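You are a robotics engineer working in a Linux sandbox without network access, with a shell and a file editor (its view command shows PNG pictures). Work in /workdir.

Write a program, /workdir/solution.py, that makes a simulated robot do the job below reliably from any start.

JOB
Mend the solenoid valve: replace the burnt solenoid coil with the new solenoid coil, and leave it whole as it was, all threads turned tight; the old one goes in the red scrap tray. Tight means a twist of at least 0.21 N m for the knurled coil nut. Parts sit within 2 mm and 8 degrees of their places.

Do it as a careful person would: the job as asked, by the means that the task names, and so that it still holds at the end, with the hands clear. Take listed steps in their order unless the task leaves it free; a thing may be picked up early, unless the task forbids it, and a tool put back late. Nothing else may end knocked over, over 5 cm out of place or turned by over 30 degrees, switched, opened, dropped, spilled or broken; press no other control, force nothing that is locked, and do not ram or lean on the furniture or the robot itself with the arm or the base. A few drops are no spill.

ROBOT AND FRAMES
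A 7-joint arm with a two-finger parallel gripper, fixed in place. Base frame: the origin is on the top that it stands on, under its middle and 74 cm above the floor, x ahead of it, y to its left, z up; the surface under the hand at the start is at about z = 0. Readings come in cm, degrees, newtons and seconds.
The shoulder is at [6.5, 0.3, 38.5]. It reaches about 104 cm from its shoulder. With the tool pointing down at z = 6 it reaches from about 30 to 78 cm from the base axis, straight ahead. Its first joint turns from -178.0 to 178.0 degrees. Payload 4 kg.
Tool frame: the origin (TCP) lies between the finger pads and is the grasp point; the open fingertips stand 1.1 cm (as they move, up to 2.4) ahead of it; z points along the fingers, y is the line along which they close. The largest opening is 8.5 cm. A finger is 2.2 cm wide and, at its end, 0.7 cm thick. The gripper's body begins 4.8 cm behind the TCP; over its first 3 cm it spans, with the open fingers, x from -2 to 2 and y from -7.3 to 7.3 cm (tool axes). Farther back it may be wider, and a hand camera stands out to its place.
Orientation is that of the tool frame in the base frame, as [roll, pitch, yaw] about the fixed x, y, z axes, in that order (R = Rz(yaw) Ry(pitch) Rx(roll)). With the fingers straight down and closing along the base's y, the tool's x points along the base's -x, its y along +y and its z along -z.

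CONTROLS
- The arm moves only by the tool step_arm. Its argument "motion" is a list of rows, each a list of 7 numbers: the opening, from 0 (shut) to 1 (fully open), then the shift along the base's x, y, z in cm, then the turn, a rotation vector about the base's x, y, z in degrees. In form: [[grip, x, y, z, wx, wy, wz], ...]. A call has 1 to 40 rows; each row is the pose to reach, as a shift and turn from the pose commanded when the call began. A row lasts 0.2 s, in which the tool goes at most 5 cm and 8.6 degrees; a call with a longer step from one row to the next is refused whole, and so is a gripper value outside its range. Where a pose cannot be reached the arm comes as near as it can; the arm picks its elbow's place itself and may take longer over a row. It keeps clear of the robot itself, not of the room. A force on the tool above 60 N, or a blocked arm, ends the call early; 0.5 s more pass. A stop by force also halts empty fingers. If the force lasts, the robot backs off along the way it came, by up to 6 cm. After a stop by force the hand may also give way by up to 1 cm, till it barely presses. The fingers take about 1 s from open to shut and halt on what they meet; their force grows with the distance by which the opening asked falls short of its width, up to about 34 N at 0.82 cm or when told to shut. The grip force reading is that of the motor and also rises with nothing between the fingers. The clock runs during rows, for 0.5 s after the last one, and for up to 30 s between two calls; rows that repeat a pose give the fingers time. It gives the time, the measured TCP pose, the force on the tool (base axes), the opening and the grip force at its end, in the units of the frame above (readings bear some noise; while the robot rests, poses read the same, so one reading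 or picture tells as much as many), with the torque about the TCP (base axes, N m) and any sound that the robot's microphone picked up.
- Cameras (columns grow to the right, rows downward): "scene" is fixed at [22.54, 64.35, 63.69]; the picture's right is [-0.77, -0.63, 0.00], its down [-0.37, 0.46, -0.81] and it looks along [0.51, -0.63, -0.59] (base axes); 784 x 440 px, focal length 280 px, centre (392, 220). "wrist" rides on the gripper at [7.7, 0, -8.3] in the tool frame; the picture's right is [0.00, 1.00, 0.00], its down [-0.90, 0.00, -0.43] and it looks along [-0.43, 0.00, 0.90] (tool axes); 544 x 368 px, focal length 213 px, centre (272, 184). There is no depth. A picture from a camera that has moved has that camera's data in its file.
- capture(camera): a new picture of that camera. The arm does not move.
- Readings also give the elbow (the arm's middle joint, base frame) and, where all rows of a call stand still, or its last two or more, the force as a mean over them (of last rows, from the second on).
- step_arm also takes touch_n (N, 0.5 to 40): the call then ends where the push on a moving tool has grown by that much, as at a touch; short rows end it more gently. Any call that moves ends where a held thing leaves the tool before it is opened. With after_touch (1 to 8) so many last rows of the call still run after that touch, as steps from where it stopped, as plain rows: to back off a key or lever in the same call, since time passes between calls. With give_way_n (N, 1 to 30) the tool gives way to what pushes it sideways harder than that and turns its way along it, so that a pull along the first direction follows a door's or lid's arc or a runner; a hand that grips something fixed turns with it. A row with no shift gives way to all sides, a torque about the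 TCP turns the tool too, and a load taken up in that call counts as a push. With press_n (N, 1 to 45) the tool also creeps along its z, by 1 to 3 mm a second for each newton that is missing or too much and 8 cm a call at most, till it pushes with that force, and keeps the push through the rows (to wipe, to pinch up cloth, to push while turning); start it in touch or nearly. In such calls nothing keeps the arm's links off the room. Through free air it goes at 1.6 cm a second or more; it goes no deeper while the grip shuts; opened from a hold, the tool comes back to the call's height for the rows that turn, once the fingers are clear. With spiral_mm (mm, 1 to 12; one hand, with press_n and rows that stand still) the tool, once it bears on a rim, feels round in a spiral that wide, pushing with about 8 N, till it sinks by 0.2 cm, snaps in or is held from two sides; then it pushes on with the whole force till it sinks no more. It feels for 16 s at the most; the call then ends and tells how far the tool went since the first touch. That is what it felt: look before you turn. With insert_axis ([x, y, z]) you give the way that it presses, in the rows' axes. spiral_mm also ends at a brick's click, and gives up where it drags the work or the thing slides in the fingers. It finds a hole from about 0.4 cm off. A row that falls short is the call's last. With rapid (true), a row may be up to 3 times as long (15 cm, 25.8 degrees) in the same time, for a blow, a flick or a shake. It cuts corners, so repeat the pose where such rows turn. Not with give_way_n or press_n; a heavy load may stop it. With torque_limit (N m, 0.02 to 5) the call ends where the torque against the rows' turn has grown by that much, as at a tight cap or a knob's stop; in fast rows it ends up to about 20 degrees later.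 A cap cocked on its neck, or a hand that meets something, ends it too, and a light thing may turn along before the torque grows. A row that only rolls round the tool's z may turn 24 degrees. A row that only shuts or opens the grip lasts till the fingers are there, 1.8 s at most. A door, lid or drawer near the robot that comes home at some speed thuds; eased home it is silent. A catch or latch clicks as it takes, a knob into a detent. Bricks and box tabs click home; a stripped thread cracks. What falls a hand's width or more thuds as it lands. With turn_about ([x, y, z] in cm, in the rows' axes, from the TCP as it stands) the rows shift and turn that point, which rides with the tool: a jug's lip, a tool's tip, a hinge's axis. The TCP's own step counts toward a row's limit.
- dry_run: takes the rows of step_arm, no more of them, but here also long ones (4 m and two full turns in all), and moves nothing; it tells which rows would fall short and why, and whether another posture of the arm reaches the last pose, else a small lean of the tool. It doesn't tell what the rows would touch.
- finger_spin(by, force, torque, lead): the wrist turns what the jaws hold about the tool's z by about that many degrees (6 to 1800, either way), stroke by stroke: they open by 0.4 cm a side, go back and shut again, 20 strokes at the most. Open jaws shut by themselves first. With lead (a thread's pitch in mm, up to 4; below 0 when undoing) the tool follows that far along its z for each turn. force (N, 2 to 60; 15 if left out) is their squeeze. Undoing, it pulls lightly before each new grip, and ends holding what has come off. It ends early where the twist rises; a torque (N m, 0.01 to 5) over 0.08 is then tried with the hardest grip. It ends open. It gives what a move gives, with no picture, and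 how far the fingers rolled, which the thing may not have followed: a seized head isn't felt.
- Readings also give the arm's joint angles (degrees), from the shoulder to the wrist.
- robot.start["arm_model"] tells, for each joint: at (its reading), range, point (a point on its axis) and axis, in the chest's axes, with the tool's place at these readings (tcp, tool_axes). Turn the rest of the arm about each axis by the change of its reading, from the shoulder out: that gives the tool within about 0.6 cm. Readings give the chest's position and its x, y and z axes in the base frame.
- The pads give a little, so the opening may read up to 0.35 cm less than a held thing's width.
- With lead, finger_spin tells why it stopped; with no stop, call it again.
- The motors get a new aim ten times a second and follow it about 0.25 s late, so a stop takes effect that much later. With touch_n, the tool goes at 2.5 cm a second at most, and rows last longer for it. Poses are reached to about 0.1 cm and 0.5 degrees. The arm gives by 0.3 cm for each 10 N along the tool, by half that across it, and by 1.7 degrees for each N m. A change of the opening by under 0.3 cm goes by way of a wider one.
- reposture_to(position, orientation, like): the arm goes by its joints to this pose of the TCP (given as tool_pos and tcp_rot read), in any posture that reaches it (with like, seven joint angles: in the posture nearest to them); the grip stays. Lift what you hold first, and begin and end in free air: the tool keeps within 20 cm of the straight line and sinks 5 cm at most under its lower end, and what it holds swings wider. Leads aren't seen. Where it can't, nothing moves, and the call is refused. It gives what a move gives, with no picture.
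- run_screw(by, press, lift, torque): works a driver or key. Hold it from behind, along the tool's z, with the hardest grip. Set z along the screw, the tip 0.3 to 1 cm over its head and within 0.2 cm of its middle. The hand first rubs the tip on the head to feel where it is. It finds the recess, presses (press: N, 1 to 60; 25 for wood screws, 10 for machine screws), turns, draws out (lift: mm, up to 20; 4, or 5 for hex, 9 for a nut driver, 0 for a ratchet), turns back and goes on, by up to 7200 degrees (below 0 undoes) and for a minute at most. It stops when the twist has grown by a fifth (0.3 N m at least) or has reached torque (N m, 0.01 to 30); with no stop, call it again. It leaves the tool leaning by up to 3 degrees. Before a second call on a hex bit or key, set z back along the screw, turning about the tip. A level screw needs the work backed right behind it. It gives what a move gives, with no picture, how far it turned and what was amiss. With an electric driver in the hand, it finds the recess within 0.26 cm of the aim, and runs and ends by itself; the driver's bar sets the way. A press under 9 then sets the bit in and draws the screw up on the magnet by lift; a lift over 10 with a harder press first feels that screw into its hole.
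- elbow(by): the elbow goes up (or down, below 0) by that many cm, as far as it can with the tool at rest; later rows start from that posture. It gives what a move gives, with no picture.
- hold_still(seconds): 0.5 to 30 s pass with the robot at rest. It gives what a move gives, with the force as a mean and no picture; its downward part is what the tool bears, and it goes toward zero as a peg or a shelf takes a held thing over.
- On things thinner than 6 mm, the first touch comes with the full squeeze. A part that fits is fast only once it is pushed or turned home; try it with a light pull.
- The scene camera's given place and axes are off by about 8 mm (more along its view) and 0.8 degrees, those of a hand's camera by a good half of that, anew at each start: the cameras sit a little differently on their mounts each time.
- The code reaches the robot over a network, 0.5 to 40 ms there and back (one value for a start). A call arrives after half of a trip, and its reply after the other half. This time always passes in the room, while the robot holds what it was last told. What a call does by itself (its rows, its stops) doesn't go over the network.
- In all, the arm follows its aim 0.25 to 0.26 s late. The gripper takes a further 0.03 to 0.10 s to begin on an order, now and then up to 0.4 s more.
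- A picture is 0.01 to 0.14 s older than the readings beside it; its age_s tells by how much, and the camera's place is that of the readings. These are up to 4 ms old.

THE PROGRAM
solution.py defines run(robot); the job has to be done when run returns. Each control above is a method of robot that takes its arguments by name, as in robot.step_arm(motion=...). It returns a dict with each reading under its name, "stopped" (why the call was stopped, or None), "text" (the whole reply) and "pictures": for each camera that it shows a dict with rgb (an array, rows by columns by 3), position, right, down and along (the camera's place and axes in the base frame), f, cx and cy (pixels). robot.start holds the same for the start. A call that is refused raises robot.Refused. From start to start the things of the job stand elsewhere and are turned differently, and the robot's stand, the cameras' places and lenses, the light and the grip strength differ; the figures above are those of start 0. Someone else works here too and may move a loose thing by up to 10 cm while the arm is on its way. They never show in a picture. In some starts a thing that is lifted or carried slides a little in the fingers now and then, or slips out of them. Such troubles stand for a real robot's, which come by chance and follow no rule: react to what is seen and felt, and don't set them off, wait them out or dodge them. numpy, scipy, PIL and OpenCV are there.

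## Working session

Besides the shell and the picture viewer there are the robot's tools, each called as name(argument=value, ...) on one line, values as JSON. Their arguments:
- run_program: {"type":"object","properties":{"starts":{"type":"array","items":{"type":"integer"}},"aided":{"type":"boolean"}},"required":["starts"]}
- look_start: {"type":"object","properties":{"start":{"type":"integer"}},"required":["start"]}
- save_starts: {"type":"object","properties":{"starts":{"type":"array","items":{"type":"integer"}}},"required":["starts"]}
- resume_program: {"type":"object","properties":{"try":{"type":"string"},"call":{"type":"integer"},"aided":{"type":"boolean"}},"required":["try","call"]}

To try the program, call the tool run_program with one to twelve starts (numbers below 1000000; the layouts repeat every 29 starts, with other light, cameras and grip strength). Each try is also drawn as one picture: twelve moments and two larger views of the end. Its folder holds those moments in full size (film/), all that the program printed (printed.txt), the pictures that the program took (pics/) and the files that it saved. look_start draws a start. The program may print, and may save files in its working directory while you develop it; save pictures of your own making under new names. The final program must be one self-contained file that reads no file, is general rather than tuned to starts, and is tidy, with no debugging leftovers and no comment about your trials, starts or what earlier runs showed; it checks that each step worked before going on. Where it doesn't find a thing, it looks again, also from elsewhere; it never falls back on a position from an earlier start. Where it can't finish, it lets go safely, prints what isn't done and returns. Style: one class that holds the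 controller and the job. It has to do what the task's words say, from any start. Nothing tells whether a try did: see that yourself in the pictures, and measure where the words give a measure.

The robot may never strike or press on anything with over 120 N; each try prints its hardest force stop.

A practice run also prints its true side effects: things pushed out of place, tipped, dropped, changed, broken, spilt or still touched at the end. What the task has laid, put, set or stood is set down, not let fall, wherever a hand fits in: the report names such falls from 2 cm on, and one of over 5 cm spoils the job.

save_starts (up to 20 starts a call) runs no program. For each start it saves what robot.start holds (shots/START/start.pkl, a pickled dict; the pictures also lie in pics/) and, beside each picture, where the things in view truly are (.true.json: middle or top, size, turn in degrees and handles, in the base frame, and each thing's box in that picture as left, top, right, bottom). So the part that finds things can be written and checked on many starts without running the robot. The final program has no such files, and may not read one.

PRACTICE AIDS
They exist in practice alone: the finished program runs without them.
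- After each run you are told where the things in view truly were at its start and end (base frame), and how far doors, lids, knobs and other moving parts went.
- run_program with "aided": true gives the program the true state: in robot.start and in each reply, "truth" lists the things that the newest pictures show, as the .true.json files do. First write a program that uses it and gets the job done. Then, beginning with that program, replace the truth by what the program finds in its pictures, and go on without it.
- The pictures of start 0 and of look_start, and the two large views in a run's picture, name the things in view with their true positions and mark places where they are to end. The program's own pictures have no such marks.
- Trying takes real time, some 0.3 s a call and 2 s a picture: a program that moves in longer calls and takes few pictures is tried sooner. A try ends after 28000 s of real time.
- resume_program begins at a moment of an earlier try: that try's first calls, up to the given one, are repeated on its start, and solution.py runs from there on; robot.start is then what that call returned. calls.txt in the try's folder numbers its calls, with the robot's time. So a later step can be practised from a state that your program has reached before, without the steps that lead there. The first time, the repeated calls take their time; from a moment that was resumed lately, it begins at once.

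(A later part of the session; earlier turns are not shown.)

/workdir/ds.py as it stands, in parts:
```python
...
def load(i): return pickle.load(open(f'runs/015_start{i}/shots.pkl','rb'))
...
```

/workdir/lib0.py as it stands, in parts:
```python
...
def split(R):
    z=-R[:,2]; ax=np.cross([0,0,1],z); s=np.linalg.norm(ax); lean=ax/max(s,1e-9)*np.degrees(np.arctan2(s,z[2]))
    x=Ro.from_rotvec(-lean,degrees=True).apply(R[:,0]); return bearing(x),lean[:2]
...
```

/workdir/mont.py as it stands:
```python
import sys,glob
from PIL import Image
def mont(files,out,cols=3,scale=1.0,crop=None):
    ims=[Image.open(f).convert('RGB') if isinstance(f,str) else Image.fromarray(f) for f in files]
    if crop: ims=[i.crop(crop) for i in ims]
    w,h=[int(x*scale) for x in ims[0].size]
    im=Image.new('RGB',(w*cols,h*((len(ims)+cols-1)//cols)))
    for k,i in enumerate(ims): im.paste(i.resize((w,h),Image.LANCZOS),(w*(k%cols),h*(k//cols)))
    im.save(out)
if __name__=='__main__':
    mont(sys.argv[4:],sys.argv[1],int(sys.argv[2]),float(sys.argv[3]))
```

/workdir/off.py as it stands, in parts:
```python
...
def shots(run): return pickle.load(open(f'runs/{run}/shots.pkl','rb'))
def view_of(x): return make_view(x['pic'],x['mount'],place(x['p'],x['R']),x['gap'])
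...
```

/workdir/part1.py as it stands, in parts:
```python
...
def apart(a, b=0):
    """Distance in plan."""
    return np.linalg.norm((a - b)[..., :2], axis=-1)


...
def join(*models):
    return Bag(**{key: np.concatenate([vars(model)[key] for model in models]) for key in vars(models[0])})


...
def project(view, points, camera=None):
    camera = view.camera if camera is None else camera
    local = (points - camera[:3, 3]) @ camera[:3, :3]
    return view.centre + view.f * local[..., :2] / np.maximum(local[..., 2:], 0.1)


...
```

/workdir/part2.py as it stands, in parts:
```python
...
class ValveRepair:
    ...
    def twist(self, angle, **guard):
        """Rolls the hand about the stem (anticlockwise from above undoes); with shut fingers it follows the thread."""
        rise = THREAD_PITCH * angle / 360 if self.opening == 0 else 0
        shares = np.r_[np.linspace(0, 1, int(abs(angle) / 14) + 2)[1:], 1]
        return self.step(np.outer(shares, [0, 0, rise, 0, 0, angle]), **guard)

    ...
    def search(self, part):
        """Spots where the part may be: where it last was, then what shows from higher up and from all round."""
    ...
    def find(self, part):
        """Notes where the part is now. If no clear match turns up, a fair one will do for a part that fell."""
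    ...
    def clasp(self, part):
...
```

run_program(starts=[23,24,25,26,27,28,14,13,10,11,7,4], aided=true)

```text
start 23: the program ran to its end; ended at 382 s after 217 calls; force stops 0; side effects: none; picture: runs/021_start23/film.png
truly, at the start (base frame, cm): solenoid coil middle [43.1, 48.0, 2.2], turned 171.0 degrees; solenoid coil middle [29.5, 53.0, 12.8], turned 90.0 degrees; knurled coil nut middle [29.0, 53.0, 15.8], turned 90.0 degrees; burnt solenoid coil middle [29.5, 53.0, 7.7], turned 90.0 degrees
truly, at the end (base frame, cm): solenoid coil middle [43.6, 48.2, 2.2], turned 174.0 degrees; coil spacer middle [31.0, 44.5, 1.0], turned -11.0 degrees; solenoid coil middle [38.4, 38.1, 2.2], turned 90.0 degrees; knurled coil nut middle [28.0, 36.1, 0.9], turned -43.0 degrees; burnt solenoid coil middle [27.0, 79.8, 2.6], turned 18.0 degrees; red scrap tray top [26.7, 80.1, 0.4], turned 92.0 degrees; scrap tray middle [26.7, 80.1, 1.5], turned 92.0 degrees
Stopped: the scrap tray is not to be found. Not done: scrap the burnt coil; fit the new coil; fit the spacer; fit the sound coil; screw the nut tight; check the tray; check the valve.
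real 439 troubles ["the spacer slipped out of the fingers') ", "the burnt coil slipped out of the fingers'", "scrap tray is not to be found') "]

start 24: the program ran to its end; ended at 306 s after 180 calls; force stops 0; side effects: wm block is still touched; picture: runs/021_start24/film.png
truly, at the start (base frame, cm): solenoid coil middle [51.1, -28.1, 2.2], turned 128.0 degrees; coil spacer middle [53.0, -19.0, 10.3], turned 0.0 degrees; solenoid coil middle [53.0, -19.5, 12.8], turned 0.0 degrees; knurled coil nut middle [53.0, -19.0, 15.8], turned 0.0 degrees; burnt solenoid coil middle [53.0, -19.5, 7.7], turned 0.0 degrees; red scrap tray top [80.0, -16.0, 0.4], turned 0.0 degrees; leaflet middle [45.5, 14.2, 13.3], turned 17.0 degrees
truly, at the end (base frame, cm): solenoid coil middle [51.1, -28.1, 2.2], turned 128.0 degrees; coil spacer middle [53.0, -19.1, 10.3], turned 8.0 degrees; solenoid coil middle [47.9, -6.6, 2.2], turned 0.0 degrees; knurled coil nut middle [58.0, -6.3, 0.9], turned -119.0 degrees; burnt solenoid coil middle [53.0, -19.5, 7.7], turned 0.0 degrees; red scrap tray top [80.0, -16.0, 0.4], turned 0.0 degrees; scrap tray middle [80.0, -16.0, 1.5], turned 0.0 degrees; leaflet middle [45.5, 14.2, 13.3], turned 17.0 degrees
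Stopped: the hand could not be freed. Not done: take off the spacer; scrap the burnt coil; fit the new coil; fit the spacer; fit the sound coil; screw the nut tight; check the tray; check the valve.
The hand could not be taken clear: the hand could not be freed.
real 360 troubles ["the coil nut slipped out of the fingers') ", "the sound coil slipped out of the fingers'", 'stopped in row 6: the arm was blocked (han', "hand could not be freed') ", "hand could not be freed') "]

start 25: the program ran to its end; ended at 351 s after 200 calls; force stops 0; side effects: wm upper on the floor; picture: runs/021_start25/film.png
truly, at the start (base frame, cm): solenoid coil middle [39.5, 29.5, 2.2], turned -79.0 degrees; coil spacer middle [34.0, 48.0, 10.3], turned 90.0 degrees; solenoid coil middle [34.5, 48.0, 12.8], turned 90.0 degrees; knurled coil nut middle [34.0, 48.0, 15.8], turned 90.0 degrees; burnt solenoid coil middle [34.5, 48.0, 7.7], turned 90.0 degrees; red scrap tray top [31.0, 75.0, 0.4], turned 90.0 degrees; leaflet middle [9.2, 58.6, 13.3], turned 78.0 degrees
truly, at the end (base frame, cm): solenoid coil middle [39.5, 29.5, 2.2], turned -79.0 degrees; coil spacer middle [48.2, 40.2, 0.5], turned 97.0 degrees; knurled coil nut middle [44.5, 49.1, 0.9], turned -3.0 degrees; burnt solenoid coil middle [34.5, 48.0, 7.7], turned 90.0 degrees; scrap tray middle [33.7, 75.7, 1.5], turned 94.0 degrees; leaflet middle [23.2, 64.3, 5.1], turned 56.0 degrees
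e_off
    self.find(part)
    ~~~~~~~~~^^^^^^
  File "solution.py", line 1108, in g
    res=f(self,*a,**k); r=_d(res) if res is not None else ''; return res
  File "solution.py", line 793, in find
    for spot in self.search(part):
                ~~~~~~~~~~~^^^^^^
  File "solution.py", line 778, in search
    route = [(last, LOOK_HEIGHT, None)] * part.fell + [(last, 36, None)]
            ~~~~~~~~~~~~~~~~~~~~~~~~~~~~^~~~~~~~~~~
TypeError: can't multiply sequence by non-int of type 'numpy.bool'

real 454 troubles ["the coil nut slipped out of the fingers') ", "the sound coil slipped out of the fingers'", "the spacer found no footing') ", "ultiply sequence by non-int of type 'numpy"]

start 26: the program ran to its end; ended at 407 s after 232 calls; force stops 0; side effects: wm scrap was pushed out of place; wm burnt was dropped, not set down; picture: runs/021_start26/film.png
truly, at the start (base frame, cm): solenoid coil middle [58.9, -11.2, 2.2], turned -89.0 degrees; coil spacer middle [53.0, 1.0, 10.3], turned 0.0 degrees; solenoid coil middle [53.0, 0.5, 12.8], turned 0.0 degrees; knurled coil nut middle [53.0, 1.0, 15.8], turned 0.0 degrees; burnt solenoid coil middle [53.0, 0.5, 7.7], turned 0.0 degrees; red scrap tray top [80.0, 4.0, 0.4], turned 0.0 degrees
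truly, at the end (base frame, cm): solenoid coil middle [58.9, -11.2, 2.2], turned -89.0 degrees; coil spacer middle [42.0, -20.0, 0.5], turned 0.0 degrees; solenoid coil middle [54.1, -20.6, 2.2], turned 0.0 degrees; knurled coil nut middle [47.9, -12.1, 0.9], turned -164.0 degrees; burnt solenoid coil middle [70.1, 2.3, 2.6], turned -18.0 degrees; red scrap tray top [74.3, 4.0, 0.4], turned -2.0 degrees; scrap tray middle [74.3, 4.0, 1.5], turned -2.0 degrees
Stopped: a part lies out of reach. Not done: scrap the burnt coil; fit the new coil; fit the spacer; fit the sound coil; screw the nut tight; check the tray; check the valve.
real 474 troubles ["the burnt coil slipped out of the fingers'", "rt lies out of reach') "]

start 27: the program ran to its end; ended at 338 s after 183 calls; force stops 0; side effects: wm burnt was dropped, not set down; picture: runs/021_start27/film.png
truly, at the start (base frame, cm): solenoid coil middle [65.6, 35.2, 2.2], turned -36.0 degrees; coil spacer middle [55.2, 18.4, 10.3], turned -135.0 degrees; solenoid coil middle [54.8, 18.7, 12.8], turned -135.0 degrees; knurled coil nut middle [55.2, 18.4, 15.8], turned -135.0 degrees; burnt solenoid coil middle [54.8, 18.7, 7.7], turned -135.0 degrees; red scrap tray top [38.2, -2.8, 0.4], turned -135.0 degrees; scrap tray middle [38.2, -2.8, 1.5], turned -135.0 degrees
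truly, at the end (base frame, cm): solenoid coil middle [36.3, 33.6, 2.2], turned 43.0 degrees; coil spacer middle [40.0, 21.9, 0.5], turned -134.0 degrees; solenoid coil middle [53.6, 34.3, 2.2], turned -135.0 degrees; knurled coil nut middle [45.9, 28.0, 0.9], turned -89.0 degrees; burnt solenoid coil middle [29.1, -3.3, 2.6], turned -143.0 degrees; red scrap tray top [33.3, -2.7, 0.4], turned -138.0 degrees; scrap tray middle [33.3, -2.7, 1.5], turned -138.0 degrees
fetch
    self.find(part)
    ~~~~~~~~~^^^^^^
  File "solution.py", line 1108, in g
    res=f(self,*a,**k); r=_d(res) if res is not None else ''; return res
  File "solution.py", line 793, in find
    for spot in self.search(part):
                ~~~~~~~~~~~^^^^^^
  File "solution.py", line 778, in search
    route = [(last, LOOK_HEIGHT, None)] * part.fell + [(last, 36, None)]
            ~~~~~~~~~~~~~~~~~~~~~~~~~~~~^~~~~~~~~~~
TypeError: can't multiply sequence by non-int of type 'numpy.bool'

real 374 troubles ["the spacer slipped out of the fingers') ", "the burnt coil slipped out of the fingers'", "ultiply sequence by non-int of type 'numpy"]

start 28: the program ran to its end; ended at 408 s after 236 calls; force stops 0; side effects: wm burnt was dropped, not set down; wm nut was dropped, not set down; wm spacer was dropped, not set down; picture: runs/021_start28/film.png
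truly, at the start (base frame, cm): solenoid coil middle [56.9, 19.3, 2.2], turned 5.0 degrees; coil spacer middle [43.8, 24.1, 10.3], turned 45.0 degrees; solenoid coil middle [44.2, 23.7, 12.8], turned 45.0 degrees; knurled coil nut middle [43.8, 24.1, 15.8], turned 45.0 degrees; burnt solenoid coil middle [44.2, 23.7, 7.7], turned 45.0 degrees; red scrap tray top [60.8, 45.3, 0.4], turned 45.0 degrees
truly, at the end (base frame, cm): solenoid coil middle [56.9, 19.3, 2.2], turned 5.0 degrees; coil spacer middle [52.6, 12.5, 0.5], turned 46.0 degrees; solenoid coil middle [46.3, 7.7, 2.2], turned 45.0 degrees; knurled coil nut middle [47.3, 17.3, 0.9], turned -7.0 degrees; burnt solenoid coil middle [51.8, 80.4, 1.9], turned -140.0 degrees; red scrap tray top [60.8, 45.3, 0.4], turned 45.0 degrees
Stopped: a part lies out of reach. Not done: scrap the burnt coil; fit the new coil; fit the spacer; fit the sound coil; screw the nut tight; check the tray; check the valve.
real 451 troubles ["the coil nut slipped out of the fingers') ", "the spacer slipped out of the fingers') ", "the burnt coil slipped out of the fingers'", "rt lies out of reach') "]

start 14: the program ran to its end; ended at 365 s after 210 calls; force stops 0; side effects: none; picture: runs/021_start14/film.png
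truly, at the start (base frame, cm): solenoid coil middle [34.7, 40.4, 2.2], turned -69.0 degrees; coil spacer middle [19.0, 53.0, 10.3], turned 90.0 degrees; solenoid coil middle [19.5, 53.0, 12.8], turned 90.0 degrees; knurled coil nut middle [19.0, 53.0, 15.8], turned 90.0 degrees; burnt solenoid coil middle [19.5, 53.0, 7.7], turned 90.0 degrees; red scrap tray top [16.0, 80.0, 0.4], turned 90.0 degrees; leaflet middle [-8.7, 45.7, 13.3], turned 84.0 degrees
truly, at the end (base frame, cm): solenoid coil middle [34.7, 40.4, 2.2], turned -69.0 degrees; coil spacer middle [6.0, 50.0, 0.5], turned 90.0 degrees; solenoid coil middle [32.4, 53.9, 2.2], turned 90.0 degrees; knurled coil nut middle [25.7, 55.0, 1.4], turned 71.0 degrees; burnt solenoid coil middle [16.2, 80.0, 2.6], turned 171.0 degrees; red scrap tray top [16.0, 80.0, 0.4], turned 90.0 degrees; scrap tray middle [16.0, 80.0, 1.5], turned 90.0 degrees
Stopped: the scrap tray is not to be found. Not done: scrap the burnt coil; fit the new coil; fit the spacer; fit the sound coil; screw the nut tight; check the tray; check the valve.
real 424 troubles ["the coil nut slipped out of the fingers') ", "scrap tray is not to be found') "]

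start 13: the program ran to its end; ended at 648 s after 368 calls; force stops 3, the hardest at 67 N; side effects: wm nut on the floor; picture: runs/021_start13/film.png
truly, at the start (base frame, cm): solenoid coil middle [28.6, 41.2, 2.2], turned 108.0 degrees; coil spacer middle [29.0, 53.0, 10.3], turned 90.0 degrees; solenoid coil middle [29.5, 53.0, 12.8], turned 90.0 degrees; knurled coil nut middle [29.0, 53.0, 15.8], turned 90.0 degrees; burnt solenoid coil middle [29.5, 53.0, 7.7], turned 90.0 degrees; red scrap tray top [26.0, 80.0, 0.4], turned 90.0 degrees; leaflet middle [2.9, 48.7, 13.3], turned 78.0 degrees
truly, at the end (base frame, cm): solenoid coil middle [28.6, 41.2, 2.2], turned 108.0 degrees; coil spacer middle [16.0, 50.0, 0.5], turned 90.0 degrees; solenoid coil middle [42.6, 51.9, 2.2], turned 90.0 degrees; burnt solenoid coil middle [26.0, 79.8, 2.6], turned 162.0 degrees; red scrap tray top [26.0, 80.0, 0.4], turned 90.0 degrees; scrap tray middle [26.0, 80.0, 1.5], turned 90.0 degrees
Stopped: the scrap tray is not to be found. Not done: scrap the burnt coil; fit the new coil; fit the spacer; fit the sound coil; screw the nut tight; check the tray; check the valve.
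real 645 troubles ["the coil nut slipped out of the fingers') ", 'stopped in row 5: the force on the tool pa', 'stopped in row 4: the force on the tool pa', 'stopped in row 3: the force on the tool pa', "scrap tray is not to be found') "]

start 10: the program ran to its end; ended at 340 s after 186 calls; force stops 0; side effects: none; picture: runs/021_start10/film.png
truly, at the start (base frame, cm): solenoid coil middle [61.3, 37.5, 2.2], turned -143.0 degrees; coil spacer middle [55.2, 18.4, 10.3], turned -135.0 degrees; solenoid coil middle [54.8, 18.7, 12.8], turned -135.0 degrees; knurled coil nut middle [55.2, 18.4, 15.8], turned -135.0 degrees; burnt solenoid coil middle [54.8, 18.7, 7.7], turned -135.0 degrees; red scrap tray top [38.2, -2.8, 0.4], turned -135.0 degrees
truly, at the end (base frame, cm): solenoid coil middle [61.3, 37.5, 2.2], turned -143.0 degrees; coil spacer middle [52.1, 35.9, 0.5], turned -135.0 degrees; solenoid coil middle [55.7, 2.3, 2.2], turned -135.0 degrees; knurled coil nut middle [45.9, 28.1, 0.9], turned -88.0 degrees; burnt solenoid coil middle [38.8, -2.8, 2.6], turned 85.0 degrees; red scrap tray top [38.2, -2.8, 0.4], turned -135.0 degrees; torch middle [50.9, -45.3, 2.2], turned -110.0 degrees; scrap tray middle [38.2, -2.8, 1.5], turned -135.0 degrees
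Stopped: the scrap tray is not to be found. Not done: scrap the burnt coil; fit the new coil; fit the spacer; fit the sound coil; screw the nut tight; check the tray; check the valve.
real 374 troubles ["scrap tray is not to be found') "]

start 11: the program ran to its end; ended at 351 s after 194 calls; force stops 0; side effects: none; picture: runs/021_start11/film.png
truly, at the start (base frame, cm): solenoid coil middle [44.4, 23.7, 2.2], turned 145.0 degrees; coil spacer middle [36.8, 31.1, 10.3], turned 45.0 degrees; solenoid coil middle [37.1, 30.8, 12.8], turned 45.0 degrees; knurled coil nut middle [36.8, 31.1, 15.8], turned 45.0 degrees; burnt solenoid coil middle [37.1, 30.8, 7.7], turned 45.0 degrees; red scrap tray top [53.7, 52.3, 0.4], turned 45.0 degrees; scrap tray middle [53.7, 52.3, 1.5], turned 45.0 degrees; leaflet middle [10.4, 54.0, 13.3], turned 47.0 degrees
truly, at the end (base frame, cm): solenoid coil middle [44.4, 23.7, 2.2], turned 145.0 degrees; coil spacer middle [54.1, 32.1, 0.5], turned 45.0 degrees; solenoid coil middle [36.3, 47.7, 2.2], turned 45.0 degrees; knurled coil nut middle [28.7, 40.7, 0.9], turned 23.0 degrees; burnt solenoid coil middle [54.1, 52.7, 2.6], turned 135.0 degrees; red scrap tray top [53.7, 52.3, 0.4], turned 45.0 degrees; scrap tray middle [53.7, 52.3, 1.5], turned 45.0 degrees; leaflet middle [10.4, 54.0, 13.3], turned 47.0 degrees
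Stopped: the scrap tray is not to be found. Not done: scrap the burnt coil; fit the new coil; fit the spacer; fit the sound coil; screw the nut tight; check the tray; check the valve.
real 382 troubles ["the coil nut slipped out of the fingers') ", "scrap tray is not to be found') "]

start 7: the program ran to its end; ended at 364 s after 204 calls; force stops 0; side effects: none; picture: runs/021_start7/film.png
truly, at the start (base frame, cm): solenoid coil middle [37.9, 30.0, 2.2], turned 99.0 degrees; coil spacer middle [34.0, 48.0, 10.3], turned 90.0 degrees; solenoid coil middle [34.5, 48.0, 12.8], turned 90.0 degrees; knurled coil nut middle [34.0, 48.0, 15.8], turned 90.0 degrees; burnt solenoid coil middle [34.5, 48.0, 7.7], turned 90.0 degrees; red scrap tray top [31.0, 75.0, 0.4], turned 90.0 degrees
truly, at the end (base frame, cm): solenoid coil middle [37.9, 30.0, 2.2], turned 99.0 degrees; coil spacer middle [48.1, 28.1, 0.5], turned 89.0 degrees; solenoid coil middle [46.6, 37.9, 2.2], turned 90.0 degrees; knurled coil nut middle [48.1, 48.0, 0.9], turned -35.0 degrees; burnt solenoid coil middle [31.2, 74.9, 2.6], turned 157.0 degrees; red scrap tray top [31.0, 75.0, 0.4], turned 90.0 degrees; leaflet middle [12.7, 49.0, 13.3], turned 93.0 degrees; scrap tray middle [31.0, 75.0, 1.5], turned 90.0 degrees
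Stopped: the scrap tray is not to be found. Not done: scrap the burnt coil; fit the new coil; fit the spacer; fit the sound coil; screw the nut tight; check the tray; check the valve.
real 407 troubles ["the spacer slipped out of the fingers') ", "scrap tray is not to be found') "]

start 4: the program ran to its end; ended at 401 s after 236 calls; force stops 0; side effects: none; picture: runs/021_start4/film.png
truly, at the start (base frame, cm): solenoid coil middle [43.3, -1.5, 2.2], turned 29.0 degrees; coil spacer middle [52.3, -15.6, 10.3], turned -45.0 degrees; solenoid coil middle [52.0, -15.9, 12.8], turned -45.0 degrees; knurled coil nut middle [52.3, -15.6, 15.8], turned -45.0 degrees; burnt solenoid coil middle [52.0, -15.9, 7.7], turned -45.0 degrees; red scrap tray top [73.5, -32.5, 0.4], turned -45.0 degrees; scrap tray middle [73.5, -32.5, 1.5], turned -45.0 degrees
truly, at the end (base frame, cm): solenoid coil middle [43.3, -1.5, 2.2], turned 29.0 degrees; coil spacer middle [40.3, -33.4, 0.5], turned -46.0 degrees; solenoid coil middle [51.5, -32.3, 2.2], turned -45.0 degrees; knurled coil nut middle [41.9, -24.1, 0.9], turned 122.0 degrees; burnt solenoid coil middle [67.0, -30.3, 2.6], turned 29.0 degrees; red scrap tray top [69.9, -30.5, 0.4], turned -43.0 degrees; scrap tray middle [69.9, -30.5, 1.5], turned -43.0 degrees
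Stopped: a part lies out of reach. Not done: scrap the burnt coil; fit the new coil; fit the spacer; fit the sound coil; screw the nut tight; check the tray; check the valve.
real 477 troubles ["the spacer slipped out of the fingers') ", "the burnt coil slipped out of the fingers'", "rt lies out of reach') "]
```

```bash
cd /workdir && cat > lg.sh <<'E'
#!/bin/bash
# lg.sh run pattern n
awk -v p="$2" '$0~p{f=1} f' runs/$1/log.txt | grep -v -e 'twist(' -e 'clasp(coil nut' -e sightings -e ' #[0-9]*$' | sed -e 's/ T[-0-9.]* g/ g/' -e 's/  */ /g' -e 's/\[ /[/g' | head -${3:-40} | cut -c1-${4:-140}
E
chmod +x lg.sh; ./lg.sh 021_start26 'scrap\\(' 40; echo; ./lg.sh 021_start24 'take_off\\(spacer' 24
```

```text
 259.1 scrap() -> !!InterruptedError('the burnt coil slipped out of the fingers') 
 259.1 find(scrap tray) -> [79.81 4.11 -0. ]y-90t0
 259.1 close_look(scrap tray,[79.86 4.13 -0. ]) -> q1.15/c1.00@[79.81 4.11 -0. ]y-90t0 
 259.1 look_at([79.86 4.13 -0. ],22) -> view [74.97 6.99 22.18]y-30t165 F[-0.7, 1.0, 0.2] g5.97 0.0 q[17, 54, 17, 59, -6, 57, -36]
 259.1 move() -> False [41.97 -20.05 21.64]y-90t180 F[-0.3, 0.6, 0.3] g5.97 0.1 q[-9, 30, 28, 110, -20, 45, -42]
 264.0 find(burnt coil) -> [53. 1.07 7.65]y-90t0
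 264.0 seen_on_stem(burnt coil) -> True [53. 1.07 7.65]y-90t0
 267.8 take(burnt coil) -> [53.01 0.89 19.71]y-90t0
 271.8 move() -> False [52.92 1.15 11.31]y-90t180 F[0.5, 0.0, -0.4] g5.97 0.1 q[16, 46, 22, 102, -27, 37, -68]
 275.9 clasp(burnt coil) -> [53.02 1.03 11.34]y-90t180 F[-0.3, 0.0, -0.5] g4.24 37.5 q[15, 46, 22, 102, -26, 37, -68]
 277.7 move() -> False [53.01 0.85 23.4 ]y-90t180 F[-0.3, -0.3, -2.6] g4.24 37.4 q[19, 34, 28, 97, -19, 54, -73]
 280.6 gauge() -> True [53.02 0.92 19.72]y-90t0 grip [-0.06 -0.01 3.68]y1t180 gap 4.24
 280.6 find(scrap tray) -> [80. 4.11 -0. ]y-90t0
 280.6 close_look(scrap tray,[79.81 4.11 -0. ]) -> q0.92/c0.83@[80. 4.11 -0. ]y-90t0 
 280.6 look_at([79.81 4.11 -0. ],22) -> view [74.91 6.79 21.93]y-30t165 F[0.9, -0.5, -2.5] g4.24 37.8 q[17, 54, 17, 59, -5, 57, -36]
 285.3 choose() -> (0.75,[79.3 4.07 6.53]y3t168) 
 285.3 lower([79.3 4.07 6.53]y3t168) -> !!InterruptedError('the burnt coil slipped out of the fingers') [79.4 4.15 14.86]y3t168 F[0.8, -0.4,
 290.6 DROP burnt coil [79.4 4.16 14.87]y3t168
 294.6 recover() -> 
 296.4 scrap() -> !!RuntimeError('a part lies out of reach') 
 296.4 find(scrap tray) -> [74.15 4.16 -0. ]y-91t0
 296.4 close_look(scrap tray,[80. 4.11 -0. ]) -> q0.82/c0.57@[74.15 4.16 -0. ]y-91t0 
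 296.4 look_at([80. 4.11 -0. ],22) -> view [74.51 3.71 22.02]y3t165 F[-0.4, -0.6, -0.4] g5.1 0.0 q[4, 50, 3, 65, -3, 50, 2]
 296.4 move() -> False [79.37 4.16 21.94]y3t168 F[0.9, 0.4, -0.8] g5.1 0.1 q[4, 60, 4, 44, -4, 64, 1]
 299.1 find(burnt coil) -> [128.78 26.17 2.1 ]y-87t90
 299.1 look_at([80.12 4.19 11.25],22,None) -> view [74.62 3.9 22.02]y3t165 F[0.0, -0.2, -0.5] g5.1 0.0 q[5, 50, 3, 66, -3, 49, 2]
 300.9 look_at([80.12 4.19 11.25],36,None) -> view [74.54 3.92 35.94]y3t165 F[0.5, 0.7, -0.3] g5.1 0.0 q[5, 44, 4, 50, -3, 70, 1]
 300.9 move() -> False [74.79 3.97 35.96]y3t165 F[0.7, 0.0, 0.5] g5.1 0.1 q[5, 44, 4, 50, -3, 70, 1]
 304.2 close_look(burnt coil,[69.9 1.95 2.54]) -> q0.67/c0.37@[69.95 1.97 2.54]y70t180 
 304.2 look_at([69.9 1.95 2.54],22) -> view [64.43 1.61 21.83]y2t180 F[0.6, 0.0, -0.6] g5.1 0.0 q[4, 47, 5, 71, -4, 62, 4]
 307.9 look_at([94.12 4.19 11.25],34,0) -> view [78.65 3.84 33.79]y0t150 F[-0.8, 0.6, -0.6] g5.1 0.1 q[7, 41, 6, 68, -3, 42, -1]
 307.9 move() -> False [64.32 1.61 34.31]y3t180 F[-0.4, 0.1, -0.8] g5.1 0.0 q[4, 40, 5, 59, -3, 80, 3]
 313.4 close_look(burnt coil,[120.03 46.78 2.1 ]) -> q0.52/c0.88@[119.91 46.94 2.1 ]y90t90 
 313.4 look_at([120.03 46.78 2.1 ],22) -> view [78.65 3.84 33.79]y0t150 F[-0.8, 0.6, -0.6] g5.1 0.1 q[7, 41, 6, 68, -3, 42, -1]
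 313.4 right_way_round(burnt coil,[119.91 46.94 2.1 ]y90t90) -> [119.91 46.94 2.1 ]y90t90 
 313.4 look_at([136.91 46.85 2.1 ],22) -> view [78.65 3.84 33.79]y0t150 F[-0.8, 0.6, -0.6] g5.1 0.1 q[7, 41, 6, 68, -3, 42, -1]
 313.4 look_at([102.91 47.02 2.1 ],22) -> view [79.1 38.69 22.04]y0t150 F[0.8, -0.5, -0.9] g5.1 0.0 q[38, 67, 16, 35, 3, 54, -36]
 321.6 close_look(burnt coil,[119.51 -32.04 2.1 ]) -> view 
 321.6 look_at([119.51 -32.04 2.1 ],22) -> view [79.1 38.69 22.04]y0t150 F[0.8, -0.5, -0.9] g5.1 0.0 q[38, 67, 16, 35, 3, 54, -36]
 321.6 look_at([87.12 16.31 11.25],34,60) -> view [82.68 13.48 33.65]y30t150 F[0.3, 0.4, 0.1] g5.1 0.1 q[2, 51, -9, 48, -7, 54, 27]

 247.8 take_off(spacer) -> !!InterruptedError('stopped in row 6: the arm was blocked (hand on something outside); the c 
 247.8 find(spacer) -> [53.04 -19.05 10.25]y-97t0
 247.8 seen_on_stem(spacer) -> True [53.04 -19.05 10.25]y-97t0
 247.8 move() -> False [47.93 -6.39 21.92]y-90t180 F[0.0, -0.5, 0.0] g5.89 0.0 q[12, 31, 30, 107, -21, 47, -61]
 251.2 take(spacer) -> [53. -19.27 14.57]y-97t1
 255.0 move() -> False [53.06 -19.08 12.28]y-90t180 F[0.8, -0.5, -0.4] g6.05 0.0 q[-7, 48, 25, 94, -27, 44, -46]
 259.9 clasp(spacer) -> [53.03 -19.06 12.25]y-90t180 F[-0.1, -0.9, 1.3] g4.2 41.2 q[-7, 48, 25, 94, -27, 44, -46]
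 261.4 move() -> False [53.03 -19.26 16.57]y-90t179 F[20.9, -7.0, -38.8] g1.56 41.8 q[-6, 45, 27, 92, -24, 50, -48]
 263.7 park() -> !!InterruptedError('stopped in row 6: the arm was blocked (hand on something outside); the c 
 263.7 gauge() -> False [53. -19.27 14.57]y-97t1 grip [-0. -0. 2.]y7t180 gap 1.56
 263.7 choose() -> (0.43,[40. -30. 2.48]y-90t180) 
 263.7 lower([40. -30. 2.48]y-90t180) -> !!InterruptedError('stopped in row 6: the arm was blocked (hand on something outside); the c [53.1 
 263.7 move() -> !!InterruptedError('stopped in row 6: the arm was blocked (hand on something outside); the c [53.1 -19.25 16.59]y-90t177 F[
 265.7 recover() -> !!RuntimeError('the hand could not be freed') 
 265.7 move() -> False [53.13 -19.24 16.6 ]y-89t176 F[24.1, -5.8, -39.9] g1.56 42.4 q[-4, 46, 28, 89, -22, 53, -50]
 267.2 park() -> !!InterruptedError('stopped in row 6: the arm was blocked (hand on something outside); the c 
 267.2 gauge() -> False [53.01 -19.28 14.6 ]y-96t4 grip [-0. -0. 2.]y7t180 gap 1.56
 267.2 choose() -> (0.43,[40. -30. 2.48]y-90t180) 
 267.2 lower([40. -30. 2.48]y-90t180) -> !!InterruptedError('stopped in row 6: the arm was blocked (hand on something outside); the c [53.19
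 267.2 move() -> !!InterruptedError('stopped in row 6: the arm was blocked (hand on something outside); the c [53.19 -19.22 16.66]y-89t174 F
 269.7 move() -> False [53.22 -19.21 16.67]y-89t173 F[17.7, -6.3, -36.3] g1.61 41.9 q[-3, 48, 29, 86, -20, 57, -52]
 271.2 park() -> !!InterruptedError('stopped in row 6: the arm was blocked (hand on something outside); the c 
 271.2 gauge() -> False [53. -19.28 14.68]y-95t7 grip [-0. -0. 2.]y7t180 gap 1.61
 271.2 choose() -> (0.44,[40. -30. 2.48]y-90t180) 
```

View /workdir/runs/021_start24/film.png

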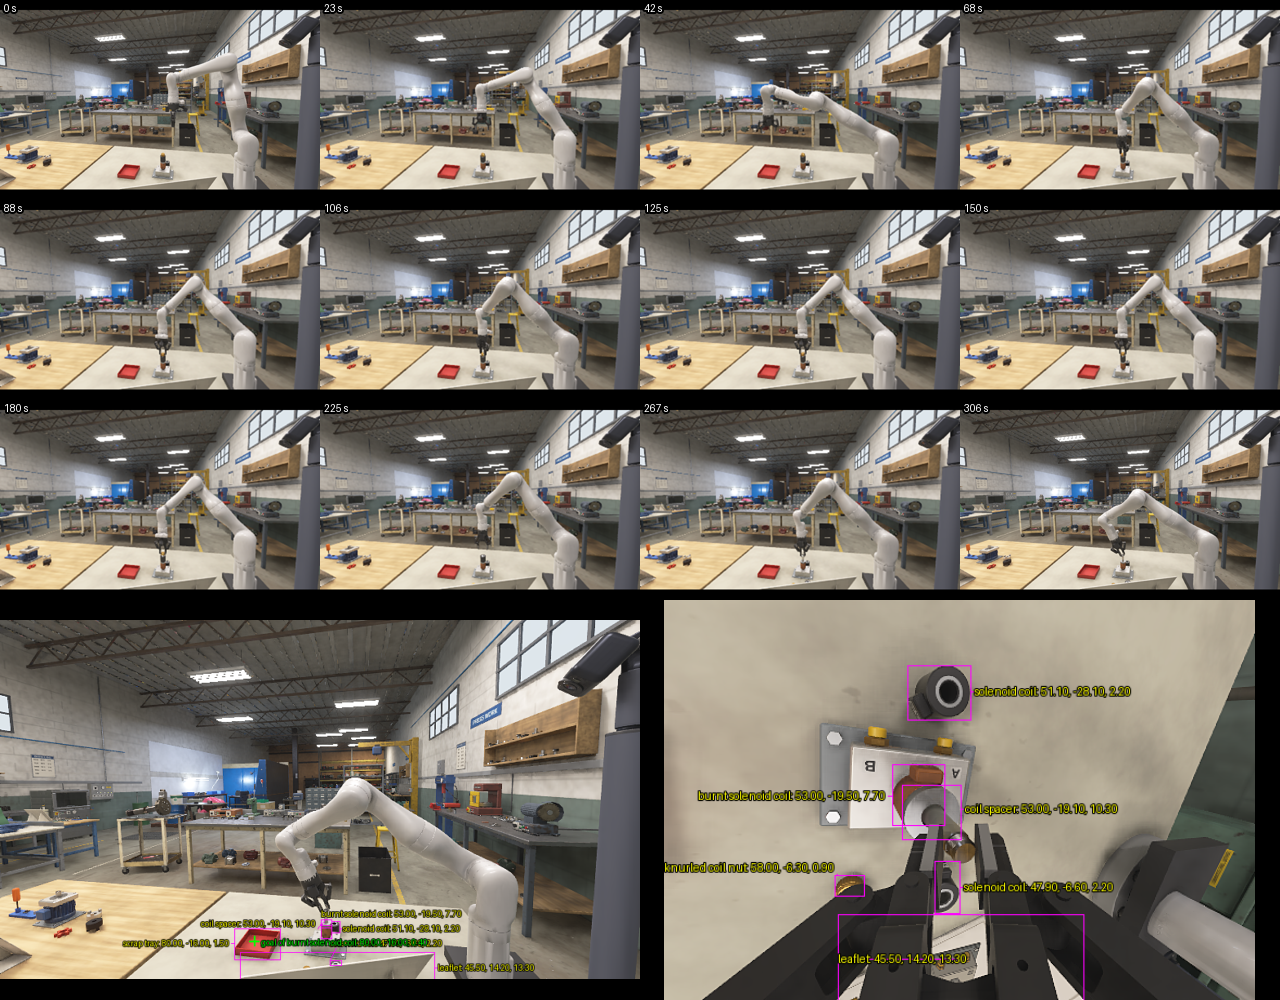

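```bash
cd /workdir && ./lg.sh 021_start25 'take_off\\(sound' 60 120; echo; ./lg.sh 021_start13 'DROP' 26 120
```

```text
 193.8 take_off(sound coil) -> !!InterruptedError('the sound coil slipped out of the fingers') 
 193.8 find(sound coil) -> [33.99 47.93 12.85]y0t0
 193.8 seen_on_stem(sound coil) -> True [33.99 47.93 12.85]y0t0
 196.0 take(sound coil) -> [34.05 47.86 19.47]y0t0
 199.9 move() -> False [33.88 47.99 14.39]y0t180 F[1.0, 0.6, 0.5] g6.0 0.0 q[64, 49, 8, 82, -7, 49, -54]
 205.0 clasp(sound coil) -> [34.01 47.94 14.4 ]y0t180 F[-0.4, 2.4, -0.2] g4.22 41.5 q[64, 49, 7, 83, -8, 49, -54]
 206.5 move() -> False [34.07 47.85 21.02]y0t180 F[-0.1, 0.1, -2.6] g4.22 41.3 q[64, 43, 8, 80, -7, 57, -54]
 208.6 park() -> !!InterruptedError('the sound coil slipped out of the fingers') 
 208.6 gauge() -> True [34.03 47.79 19.42]y-0t0 grip [-0.03 0.07 1.6 ]y0t179 gap 4.22
 208.6 choose() -> (0.75,[48.03 40.07 3.76]y0t180) 
 208.6 lower([48.03 40.07 3.76]y0t180) -> !!InterruptedError('the sound coil slipped out of the fingers') [42.76 42.87 2
 211.5 DROP sound coil [42.76 42.88 21.22]y0t180
 215.4 recover() -> 
 217.1 take_off(sound coil) -> 
 217.1 find(sound coil) -> [-0.58 18.43 1.97]y-4t101
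 217.1 look_at([42.72 42.8 19.61],22,None) -> view [37.37 42.89 21.99]y0t180 F[0.5, 0.5, -0.2] g5.11 0.0 q[58, 40, 8, 84
 217.1 move() -> False [42.67 42.94 24.88]y0t180 F[-0.2, 0.0, -0.1] g5.11 0.1 q[54, 42, 8, 74, -6, 64, -45]
 220.7 look_at([42.72 42.8 19.61],36,None) -> view [37.21 42.7 35.94]y0t180 F[-0.6, -0.3, 0.6] g5.11 0.0 q[58, 32, 8, 72
 220.7 move() -> False [37.35 42.82 36.08]y0t180 F[0.4, -0.4, 0.1] g5.11 0.1 q[58, 32, 8, 71, -4, 77, -50]
 227.2 close_look(sound coil,[4.62 9.2 2.1 ]) -> q0.48/c0.92@[5.27 6.55 2.1 ]y179t90 
 227.2 look_at([4.62 9.2 2.1 ],22) -> view [37.21 42.7 35.94]y0t180 F[-0.6, -0.3, 0.6] g5.11 0.0 q[58, 32, 8, 72, -4, 76
 227.2 look_at([56.72 42.8 19.61],34,0) -> view [51.25 42.89 33.91]y0t180 F[-0.2, 0.1, 0.5] g5.11 0.0 q[46, 47, 8, 47, -
 235.6 look_at([49.72 54.92 19.61],34,60) -> view [47.09 50.06 34.04]y60t180 F[0.7, 0.3, -0.1] g5.11 0.0 q[50, 53, -3, 3
 241.1 look_at([35.72 54.92 19.61],34,120) -> view [38.36 50.28 34. ]y120t180 F[0.5, 0.9, 0.3] g5.11 0.1 q[51, 44, -14, 
 246.2 close_look(sound coil,[5.7 14.07 2.1 ]) -> q0.43/c1.00@[2.39 15.45 2.1 ]y-15t90 
 246.2 look_at([5.7 14.07 2.1 ],22) -> view [11. 14.12 22.03]y-179t150 F[1.3, -1.1, -0.8] g5.11 0.1 q[10, 23, -31, 139, 
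 254.2 close_look(sound coil,[-2.67 14.05 2.1 ]) -> q0.44/c1.00@[-3.22 12.82 2.1 ]y59t90 
 254.2 look_at([-2.67 14.05 2.1 ],22) -> view [11. 14.12 22.03]y-179t150 F[1.3, -1.1, -0.8] g5.11 0.1 q[10, 23, -31, 139
 254.2 close_look(sound coil,[7.66 8.14 2.1 ]) -> q0.46/c1.00@[3.7 3.97 2.1 ]y-2t90 
 254.2 look_at([7.66 8.14 2.1 ],22) -> view [11. 14.12 22.03]y-179t150 F[1.3, -1.1, -0.8] g5.11 0.1 q[10, 23, -31, 139, 
 254.2 look_at([28.72 42.8 19.61],34,180) -> view [34.21 42.72 33.97]y-180t180 F[1.1, -0.2, 0.0] g5.11 0.1 q[40, 34, -29
 254.2 move() -> False [11.11 14.09 34.05]y-179t150 F[0.3, 0.4, 0.7] g5.11 0.0 q[2, 2, -33, 127, -16, 77, 153]
 263.3 close_look(sound coil,[30.95 42.4 2.54]) -> q0.44/c0.11@[31.06 43.72 6.42]y-0t90 
 263.3 look_at([30.95 42.4 2.54],22) -> view [36.36 42.71 21.97]y-180t180 F[0.5, 0.8, 0.1] g5.11 0.1 q[39, 42, -26, 85, 
 268.1 look_at([35.72 30.68 19.61],34,240) -> view [35.69 36.01 33.83]y-90t180 F[-0.2, 0.2, -0.1] g5.11 0.0 q[74, 27, 35
 268.1 move() -> False [36.4 42.86 34.06]y-180t180 F[-0.3, 0.8, 0.4] g5.11 0.0 q[39, 35, -28, 74, 17, 75, 113]
 279.4 close_look(sound coil,[5.37 18.46 2.1 ]) -> q0.56/c1.00@[6.63 20.27 2.1 ]y-179t90 
 279.4 look_at([5.37 18.46 2.1 ],22) -> view [2.42 23.14 24.39]y-60t165 F[-0.5, -0.5, 0.1] g5.11 0.0 q[87, 18, -21, 125,
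 287.4 right_way_round(sound coil,[6.63 20.27 2.1 ]y-179t90) -> [6.63 20.27 2.1 ]y-179t90 
 287.4 look_at([6.82 3.28 2.1 ],22) -> view [2.42 23.14 24.39]y-60t165 F[-0.5, -0.5, 0.1] g5.11 0.0 q[87, 18, -21, 125, 
 287.4 look_at([6.45 37.27 2.1 ],22) -> view [1.59 40.03 21.87]y-30t180 F[0.0, -0.1, 1.0] g5.11 0.1 q[79, 29, -24, 110, 
 292.2 close_look(sound coil,[-1.18 18.56 2.1 ]) -> q0.75/c0.98@[-0.58 18.43 1.97]y-4t101 
 292.2 look_at([-1.18 18.56 2.1 ],22) -> view [-3.39 28.75 22.08]y-30t162 F[-0.1, -1.2, 0.0] g5.11 0.1 q[93, 31, -34, 11
 293.5 right_way_round(sound coil,[-0.58 18.43 1.97]y-4t79) -> [-0.58 18.43 1.97]y-4t101 
 293.5 look_at([-0.59 1.72 5.08],22) -> view [-2.82 25.8 32.38]y-4t162 F[-0.7, -0.2, 0.1] g5.11 0.1 q[71, 25, -66, 111, 
 293.5 move() -> False [-3.03 28.65 32.29]y-30t162 F[0.8, -0.2, 0.1] g5.11 0.0 q[79, 24, -53, 106, 25, 78, -172]
 306.3 look_at([-0.56 35.15 -1.13],22) -> view [-5.78 35.53 21.68]y-5t180 F[0.3, 1.4, 0.7] g5.11 0.0 q[69, 38, -58, 114,
 309.4 take_off(spacer) -> !!InterruptedError('the spacer found no footing') 
 309.4 find(spacer) -> [33.99 47.93 10.25]y-6t0
 309.4 seen_on_stem(spacer) -> True [33.99 47.93 10.25]y-6t0
 309.4 move() -> False [-5.86 35.7 22.08]y-5t180 F[0.7, 0.2, -0.6] g5.11 0.0 q[69, 38, -58, 114, 42, 52, -154]
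 313.7 take(spacer) -> [33.93 47.8 17.66]y-6t0
 317.4 move() -> False [34.07 47.96 12.4 ]y-0t180 F[-0.5, 0.1, -0.3] g6.02 0.0 q[34, 64, -53, 81, 54, 62, -97]
 322.2 clasp(spacer) -> [33.98 47.95 12.22]y-0t180 F[-0.6, 2.6, -0.2] g4.19 42.2 q[34, 64, -53, 81, 54, 62, -97]
 323.7 move() -> False [33.92 47.8 19.63]y-0t180 F[0.2, 0.2, -1.0] g4.19 41.8 q[33, 58, -56, 79, 49, 69, -94]
 326.0 park() -> !!InterruptedError('the spacer found no footing') 
 326.0 gauge() -> True [33.93 47.73 17.68]y-5t0 grip [0.01 0.07 1.95]y5t180 gap 4.19
 326.0 choose() -> (0.74,[19.99 44.07 2.44]y-0t180) 
 326.0 lower([19.99 44.07 2.44]y-0t180) -> !!InterruptedError('the spacer found no footing') [20.06 44.17 6.42]y0t180 F[
 326.0 move() -> False [33.9 47.83 21.14]y-0t180 F[0.9, -0.2, -0.3] g4.19 41.9 q[33, 57, -57, 78, 48, 71, -93]

 190.0 DROP coil nut [33.37 51.18 22.11]y137t177
 193.9 recover() -> 
 195.5 take_off(coil nut) -> !!InterruptedError('stopped in row 5: the force on the tool passed its limit at 63 N (the r
 195.5 find(coil nut) -> !!InterruptedError('stopped in row 5: the force on the tool passed its limit at 63 N (the re [3
 195.5 seen_on_stem(coil nut) -> False [33.68 50.77 19.9 ]y178t13
 195.5 move() -> False [33.26 51.14 25.08]y137t176 F[-0.5, -0.2, 0.4] g5.1 0.0 q[53, 48, -18, 64, 12, 73, 67]
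 202.4 move() -> False [28.98 52.97 25.07]y0t180 F[0.2, 0.8, 0.2] g5.1 0.0 q[74, 44, 15, 71, -12, 66, -58]
 207.0 look_at([33.68 50.77 19.9 ],22,None) -> view [29.87 46.79 22.04]y45t180 F[0.4, 0.7, -0.5] g5.1 0.1 q[65, 39, 4, 8
 207.0 move() -> False [29.06 52.96 25.06]y45t180 F[0.5, -0.3, 0.1] g5.1 0.0 q[69, 44, 6, 71, -4, 66, -18]
 210.8 close_look(coil nut,[6.81 71.56 1.5 ]) -> view 
 210.8 look_at([6.81 71.56 1.5 ],22) -> view [3.05 67.67 22.1 ]y45t180 F[-0.1, 0.0, -0.1] g5.1 0.0 q[94, 61, 7, 40, -6, 
 213.9 look_at([33.68 50.77 19.9 ],36,None) -> view [29.79 46.85 36.09]y45t180 F[0.5, -0.3, -0.3] g5.1 0.0 q[67, 31, 8, 
 213.9 move() -> False [2.87 67.63 35.89]y45t180 F[-0.4, 0.0, 0.2] g5.1 0.2 q[93, 64, 6, 6, -6, 109, -47]
 219.1 close_look(coil nut,[69.07 29.65 1.5 ]) -> view 
 219.1 look_at([69.07 29.65 1.5 ],22) -> view [65.15 25.78 21.94]y45t180 F[-0.3, 0.6, -0.2] g5.1 0.1 q[27, 55, 8, 53, -7
 224.5 close_look(coil nut,[-13.22 78.77 1.5 ]) -> view 
 224.5 look_at([-13.22 78.77 1.5 ],22) -> view [-13.87 72.76 25.63]y46t165 F[-0.3, -0.7, -0.7] g5.1 0.2 q[111, 75, 18, 3
 224.5 move() -> False [65.14 25.76 26.59]y45t180 F[-0.2, 1.2, 0.3] g5.1 0.0 q[26, 53, 8, 48, -7, 79, 25]
 233.8 close_look(coil nut,[-16.5 79.95 1.5 ]) -> view 
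 233.8 look_at([-16.5 79.95 1.5 ],22) -> view [-17.55 74.69 22.57]y76t165 F[3.3, 0.1, 5.3] g5.16 2.1 q[113, 74, 16, 13, 
 237.2 look_at([47.68 50.77 19.9 ],34,0) -> view [42.14 50.67 34. ]y0t180 F[-0.5, 0.4, 0.1] g5.12 0.0 q[65, 48, 29, 48, 
 237.2 move() -> False [-17.92 74.49 25.87]y76t165 F[-0.3, 0.2, -0.5] g5.12 0.2 q[112, 75, 18, 2, -10, 90, -34]
 244.3 close_look(coil nut,[4.89 59.63 1.5 ]) -> !!InterruptedError('stopped in row 5: the force on the tool passed its 
 244.3 look_at([4.89 59.63 1.5 ],22) -> !!InterruptedError('stopped in row 5: the force on the tool passed its limit at 
 249.4 recover() -> 
 250.4 take_off(coil nut) -> !!InterruptedError('stopped in row 4: the force on the tool passed its limit at 67 N (the r
```

```bash
cd /workdir && for f in runs/019_start*/log.txt runs/020_start*/log.txt; do python3 - $f <<'E'
import sys,re
L=open(sys.argv[1]).read().split('\n')
for i,l in enumerate(L):
    if 'slipped' in l and l[8]!=' ':
        nm=re.search(r"the (.*) slipped",l).group(1)
        j=next(k for k in range(i,len(L)) if 'recover' in L[k])
        ch=[re.match(r'\s*[\d.]+\s+(\w+)',x).group(1) for x in L[i:j] if 'slipped' in x]
        f=next((x for x in L[j:] if f'find({nm}' in x),'')
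        lk=next((x for x in L[j:] if 'seen_on_stem' in x or 'look_at' in x),'')
        print(sys.argv[1][5:16],nm,'/'.join(ch),'| last',re.findall(r'\[[^\]]*\]',lk)[0],'| found',f.split('->')[1][-34:])
E
done
```

```text
019_start1/ spacer take_off/park/lower/move | last [51.92 11.98  0.  ] | found   [52.62 12.6   0.46]y7t0
019_start1/ spacer park/lower/move | last [51.92 11.98  0.  ] | found   [52.62 12.6   0.46]y7t0
019_start7/ coil nut take_off/park/lower | last [47.84 47.74  0.  ] | found   [44.67 44.25  0.85]y1t0
019_start7/ coil nut park/lower | last [47.84 47.74  0.  ] | found   [44.67 44.25  0.85]y1t0
019_start7/ sound coil take_off/take/move | last [33.96 48.01 12.85] | found   [33.96 48.01 12.85]y3t0
019_start7/ sound coil take/move | last [33.96 48.01 12.85] | found   [33.96 48.01 12.85]y3t0
019_start9/ new coil put_on/slide_down/hover/move | last [16.49 70.37  0.  ] | found be found') [16.49 70.37 19.35]y9t1
019_start9/ new coil slide_down/hover/move | last [16.49 70.37  0.  ] | found be found') [16.49 70.37 19.35]y9t1
020_start15 spacer put_on/slide_down/hover/move | last [25.92 38.02 16.68] | found   [26.3  38.22  0.46]y-6t0
020_start15 spacer slide_down/hover/move | last [25.92 38.02 16.68] | found   [26.3  38.22  0.46]y-6t0
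020_start16 new coil put_on/fetch/take/move | last [37.14 31.83  7.09] | found   [34.35 32.77  2.14]y7t0
020_start16 new coil fetch/take/move | last [37.14 31.83  7.09] | found   [34.35 32.77  2.14]y7t0
020_start17 coil nut screw_on/hover | last [36.62 52.46 19.41] | found   [37.85 51.8   0.85]y-2t0
020_start17 coil nut hover | last [36.62 52.46 19.41] | found   [37.85 51.8   0.85]y-2t0
020_start22 sound coil put_on/fetch/take/move | last [19.95 48.08  7.12] | found   [18.44 46.99  2.14]y16t0
020_start22 sound coil fetch/take/move | last [19.95 48.08  7.12] | found   [18.44 46.99  2.14]y16t0
020_start22 coil nut screw_on/fetch/take/move | last [48.05 48.02  5.84] | found   [48.07 48.37  0.85]y7t0
020_start22 coil nut fetch/take/move | last [48.05 48.02  5.84] | found   [48.07 48.37  0.85]y7t0
020_start5/ coil nut screw_on/fetch/take/move | last [50.14 40.    5.79] | found   [50.07 40.24  0.85]y3t0
020_start5/ coil nut fetch/take/move | last [50.14 40.    5.79] | found   [50.07 40.24  0.85]y3t0
```

```bash
cd /workdir && cat > t11.py <<'E'
import sys,re,glob,pickle,numpy as np
KEY={'coil nut':'knurled coil nut','sound coil':'solenoid coil','new coil':'solenoid coil','spacer':'coil spacer','burnt coil':'burnt solenoid coil'}
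for f in sorted(glob.glob(f'runs/{sys.argv[1]}_start*/log.txt')):
    L=open(f).read().split('\n'); S=pickle.load(open(f.replace('log.txt','shots.pkl'),'rb')); fell=set(); out=[]
    for i,l in enumerate(L):
        m=re.search(r"the (.*) slipped",l)
        if m: fell.add(m.group(1))
        m=re.search(r'close_look\(([a-z ]+),.*-> q([\d.]+)/c([-\d.]+)@\[([^\]]*)\]y(\S+)t(\d+)',l)
        if m and m.group(1) in fell:
            n=int(next(x for x in L[i:] if re.search(r' #\d+$',x)).split('#')[1]); p=np.array(m.group(4).split(),float)
            T=[t for t in S[n]['truth'] if t['name']==KEY[m.group(1)]]
            t=min(T,key=lambda t:np.linalg.norm(t['centre']-p),default=None)
            d=np.linalg.norm(t['centre']-p) if t else 99
            if d<3 or float(m.group(2))>0.5: out.append(f"{m.group(1)[:6]}#{n} q{m.group(2)} c{m.group(3)} t{m.group(6)} "+(f"d{d:.1f} T{t['tilt']}" if d<3 else 'FALSE'))
    print(f[5:-8],' | '.join(out[:9]))
E
python3 t11.py 021
```

```text
021_start10 
021_start11 coil n#14 q0.92 c0.90 t0 d0.1 T180
021_start13 coil n#36 q0.59 c0.35 t90 FALSE | coil n#40 q0.58 c0.44 t90 FALSE | coil n#52 q0.61 c0.57 t90 FALSE
021_start14 coil n#14 q0.70 c0.67 t0 d0.6 T145 | coil n#16 q0.77 c0.64 t90 FALSE
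021_start23 spacer#18 q0.99 c0.99 t0 d0.5 T15 | burnt #24 q1.07 c0.95 t0 d0.4 T0
021_start24 coil n#14 q1.05 c0.88 t0 d0.1 T0
021_start25 coil n#14 q0.96 c0.86 t0 d0.1 T0 | sound #29 q0.56 c1.00 t90 FALSE | sound #32 q0.75 c0.98 t101 FALSE
021_start26 burnt #24 q0.67 c0.37 t180 d0.4 T180 | burnt #26 q0.52 c0.88 t90 FALSE | burnt #31 q0.52 c0.88 t90 FALSE | burnt #40 q0.52 c0.84 t90 FALSE | burnt #43 q0.53 c0.66 t90 FALSE | burnt #47 q0.62 c0.94 t90 FALSE | burnt #51 q0.72 c0.93 t90 FALSE | burnt #54 q0.66 c0.95 t90 FALSE | burnt #62 q0.65 c0.96 t90 FALSE
021_start27 spacer#18 q1.21 c1.00 t0 d0.0 T0 | burnt #26 q0.82 c0.44 t180 d0.5 T180
021_start28 coil n#15 q0.90 c0.89 t0 d0.1 T0 | spacer#21 q1.10 c1.00 t0 d0.1 T0 | burnt #27 q0.54 c0.28 t90 d0.6 T90 | burnt #35 q0.70 c0.98 t90 FALSE | burnt #40 q0.58 c1.00 t90 FALSE | burnt #45 q0.57 c1.00 t90 FALSE | burnt #48 q0.56 c0.99 t90 FALSE | burnt #52 q0.57 c0.97 t90 FALSE | burnt #61 q0.56 c0.99 t90 FALSE
021_start4 spacer#18 q1.12 c1.00 t0 d0.1 T0 | burnt #27 q0.64 c0.39 t180 d0.6 T180 | burnt #37 q0.55 c0.97 t90 FALSE | burnt #41 q0.54 c0.99 t90 FALSE | burnt #46 q0.68 c0.98 t90 FALSE | burnt #50 q0.59 c0.94 t90 FALSE | burnt #55 q0.56 c1.00 t90 FALSE | burnt #62 q0.69 c0.89 t90 FALSE | burnt #65 q0.59 c0.95 t90 FALSE
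021_start7 
```

```bash
cd /workdir && cat > crop.py <<'E'
from off import *
import sys
def crops(items,out='v/a.png',cols=5,half=4,size=260):
    ims=[]
    for run,n,name in items:
        S=shots(run); x=S[n]; v=view_of(x)
        T=[t for t in x['truth'] if name in t['name']]; t=min(T,key=lambda t:apart(np.array(t['centre']),v.camera[:3,3]))
        P=np.array(t['centre'],float); c=project(v,P); h=half*213/np.linalg.norm(v.camera[:3,3]-P)
        s=size/2/h; M=np.array([[s,0,size/2-c[0]*s],[0,s,size/2-c[1]*s]])
        im=cv2.warpAffine(x['pic']['rgb'],M,(size,size),flags=cv2.INTER_CUBIC)
        cv2.putText(im,f'{run[-7:]} #{n} T{t["tilt"]}',(2,14),0,.5,(255,255,0)); ims.append(im)
    mont(ims,out,cols)
E
cat > t10.py <<'E'
from crop import *
crops([('021_start11',14,'nut'),('021_start11',13,'nut'),('021_start14',14,'nut'),('021_start14',13,'nut'),('021_start24',14,'nut'),('021_start28',15,'nut'),('021_start26',24,'burnt'),('021_start4',27,'burnt'),('021_start28',27,'burnt'),('021_start23',18,'spacer')])
E
OMP_NUM_THREADS=1 python3 t10.py
```

```text
(no output)
```

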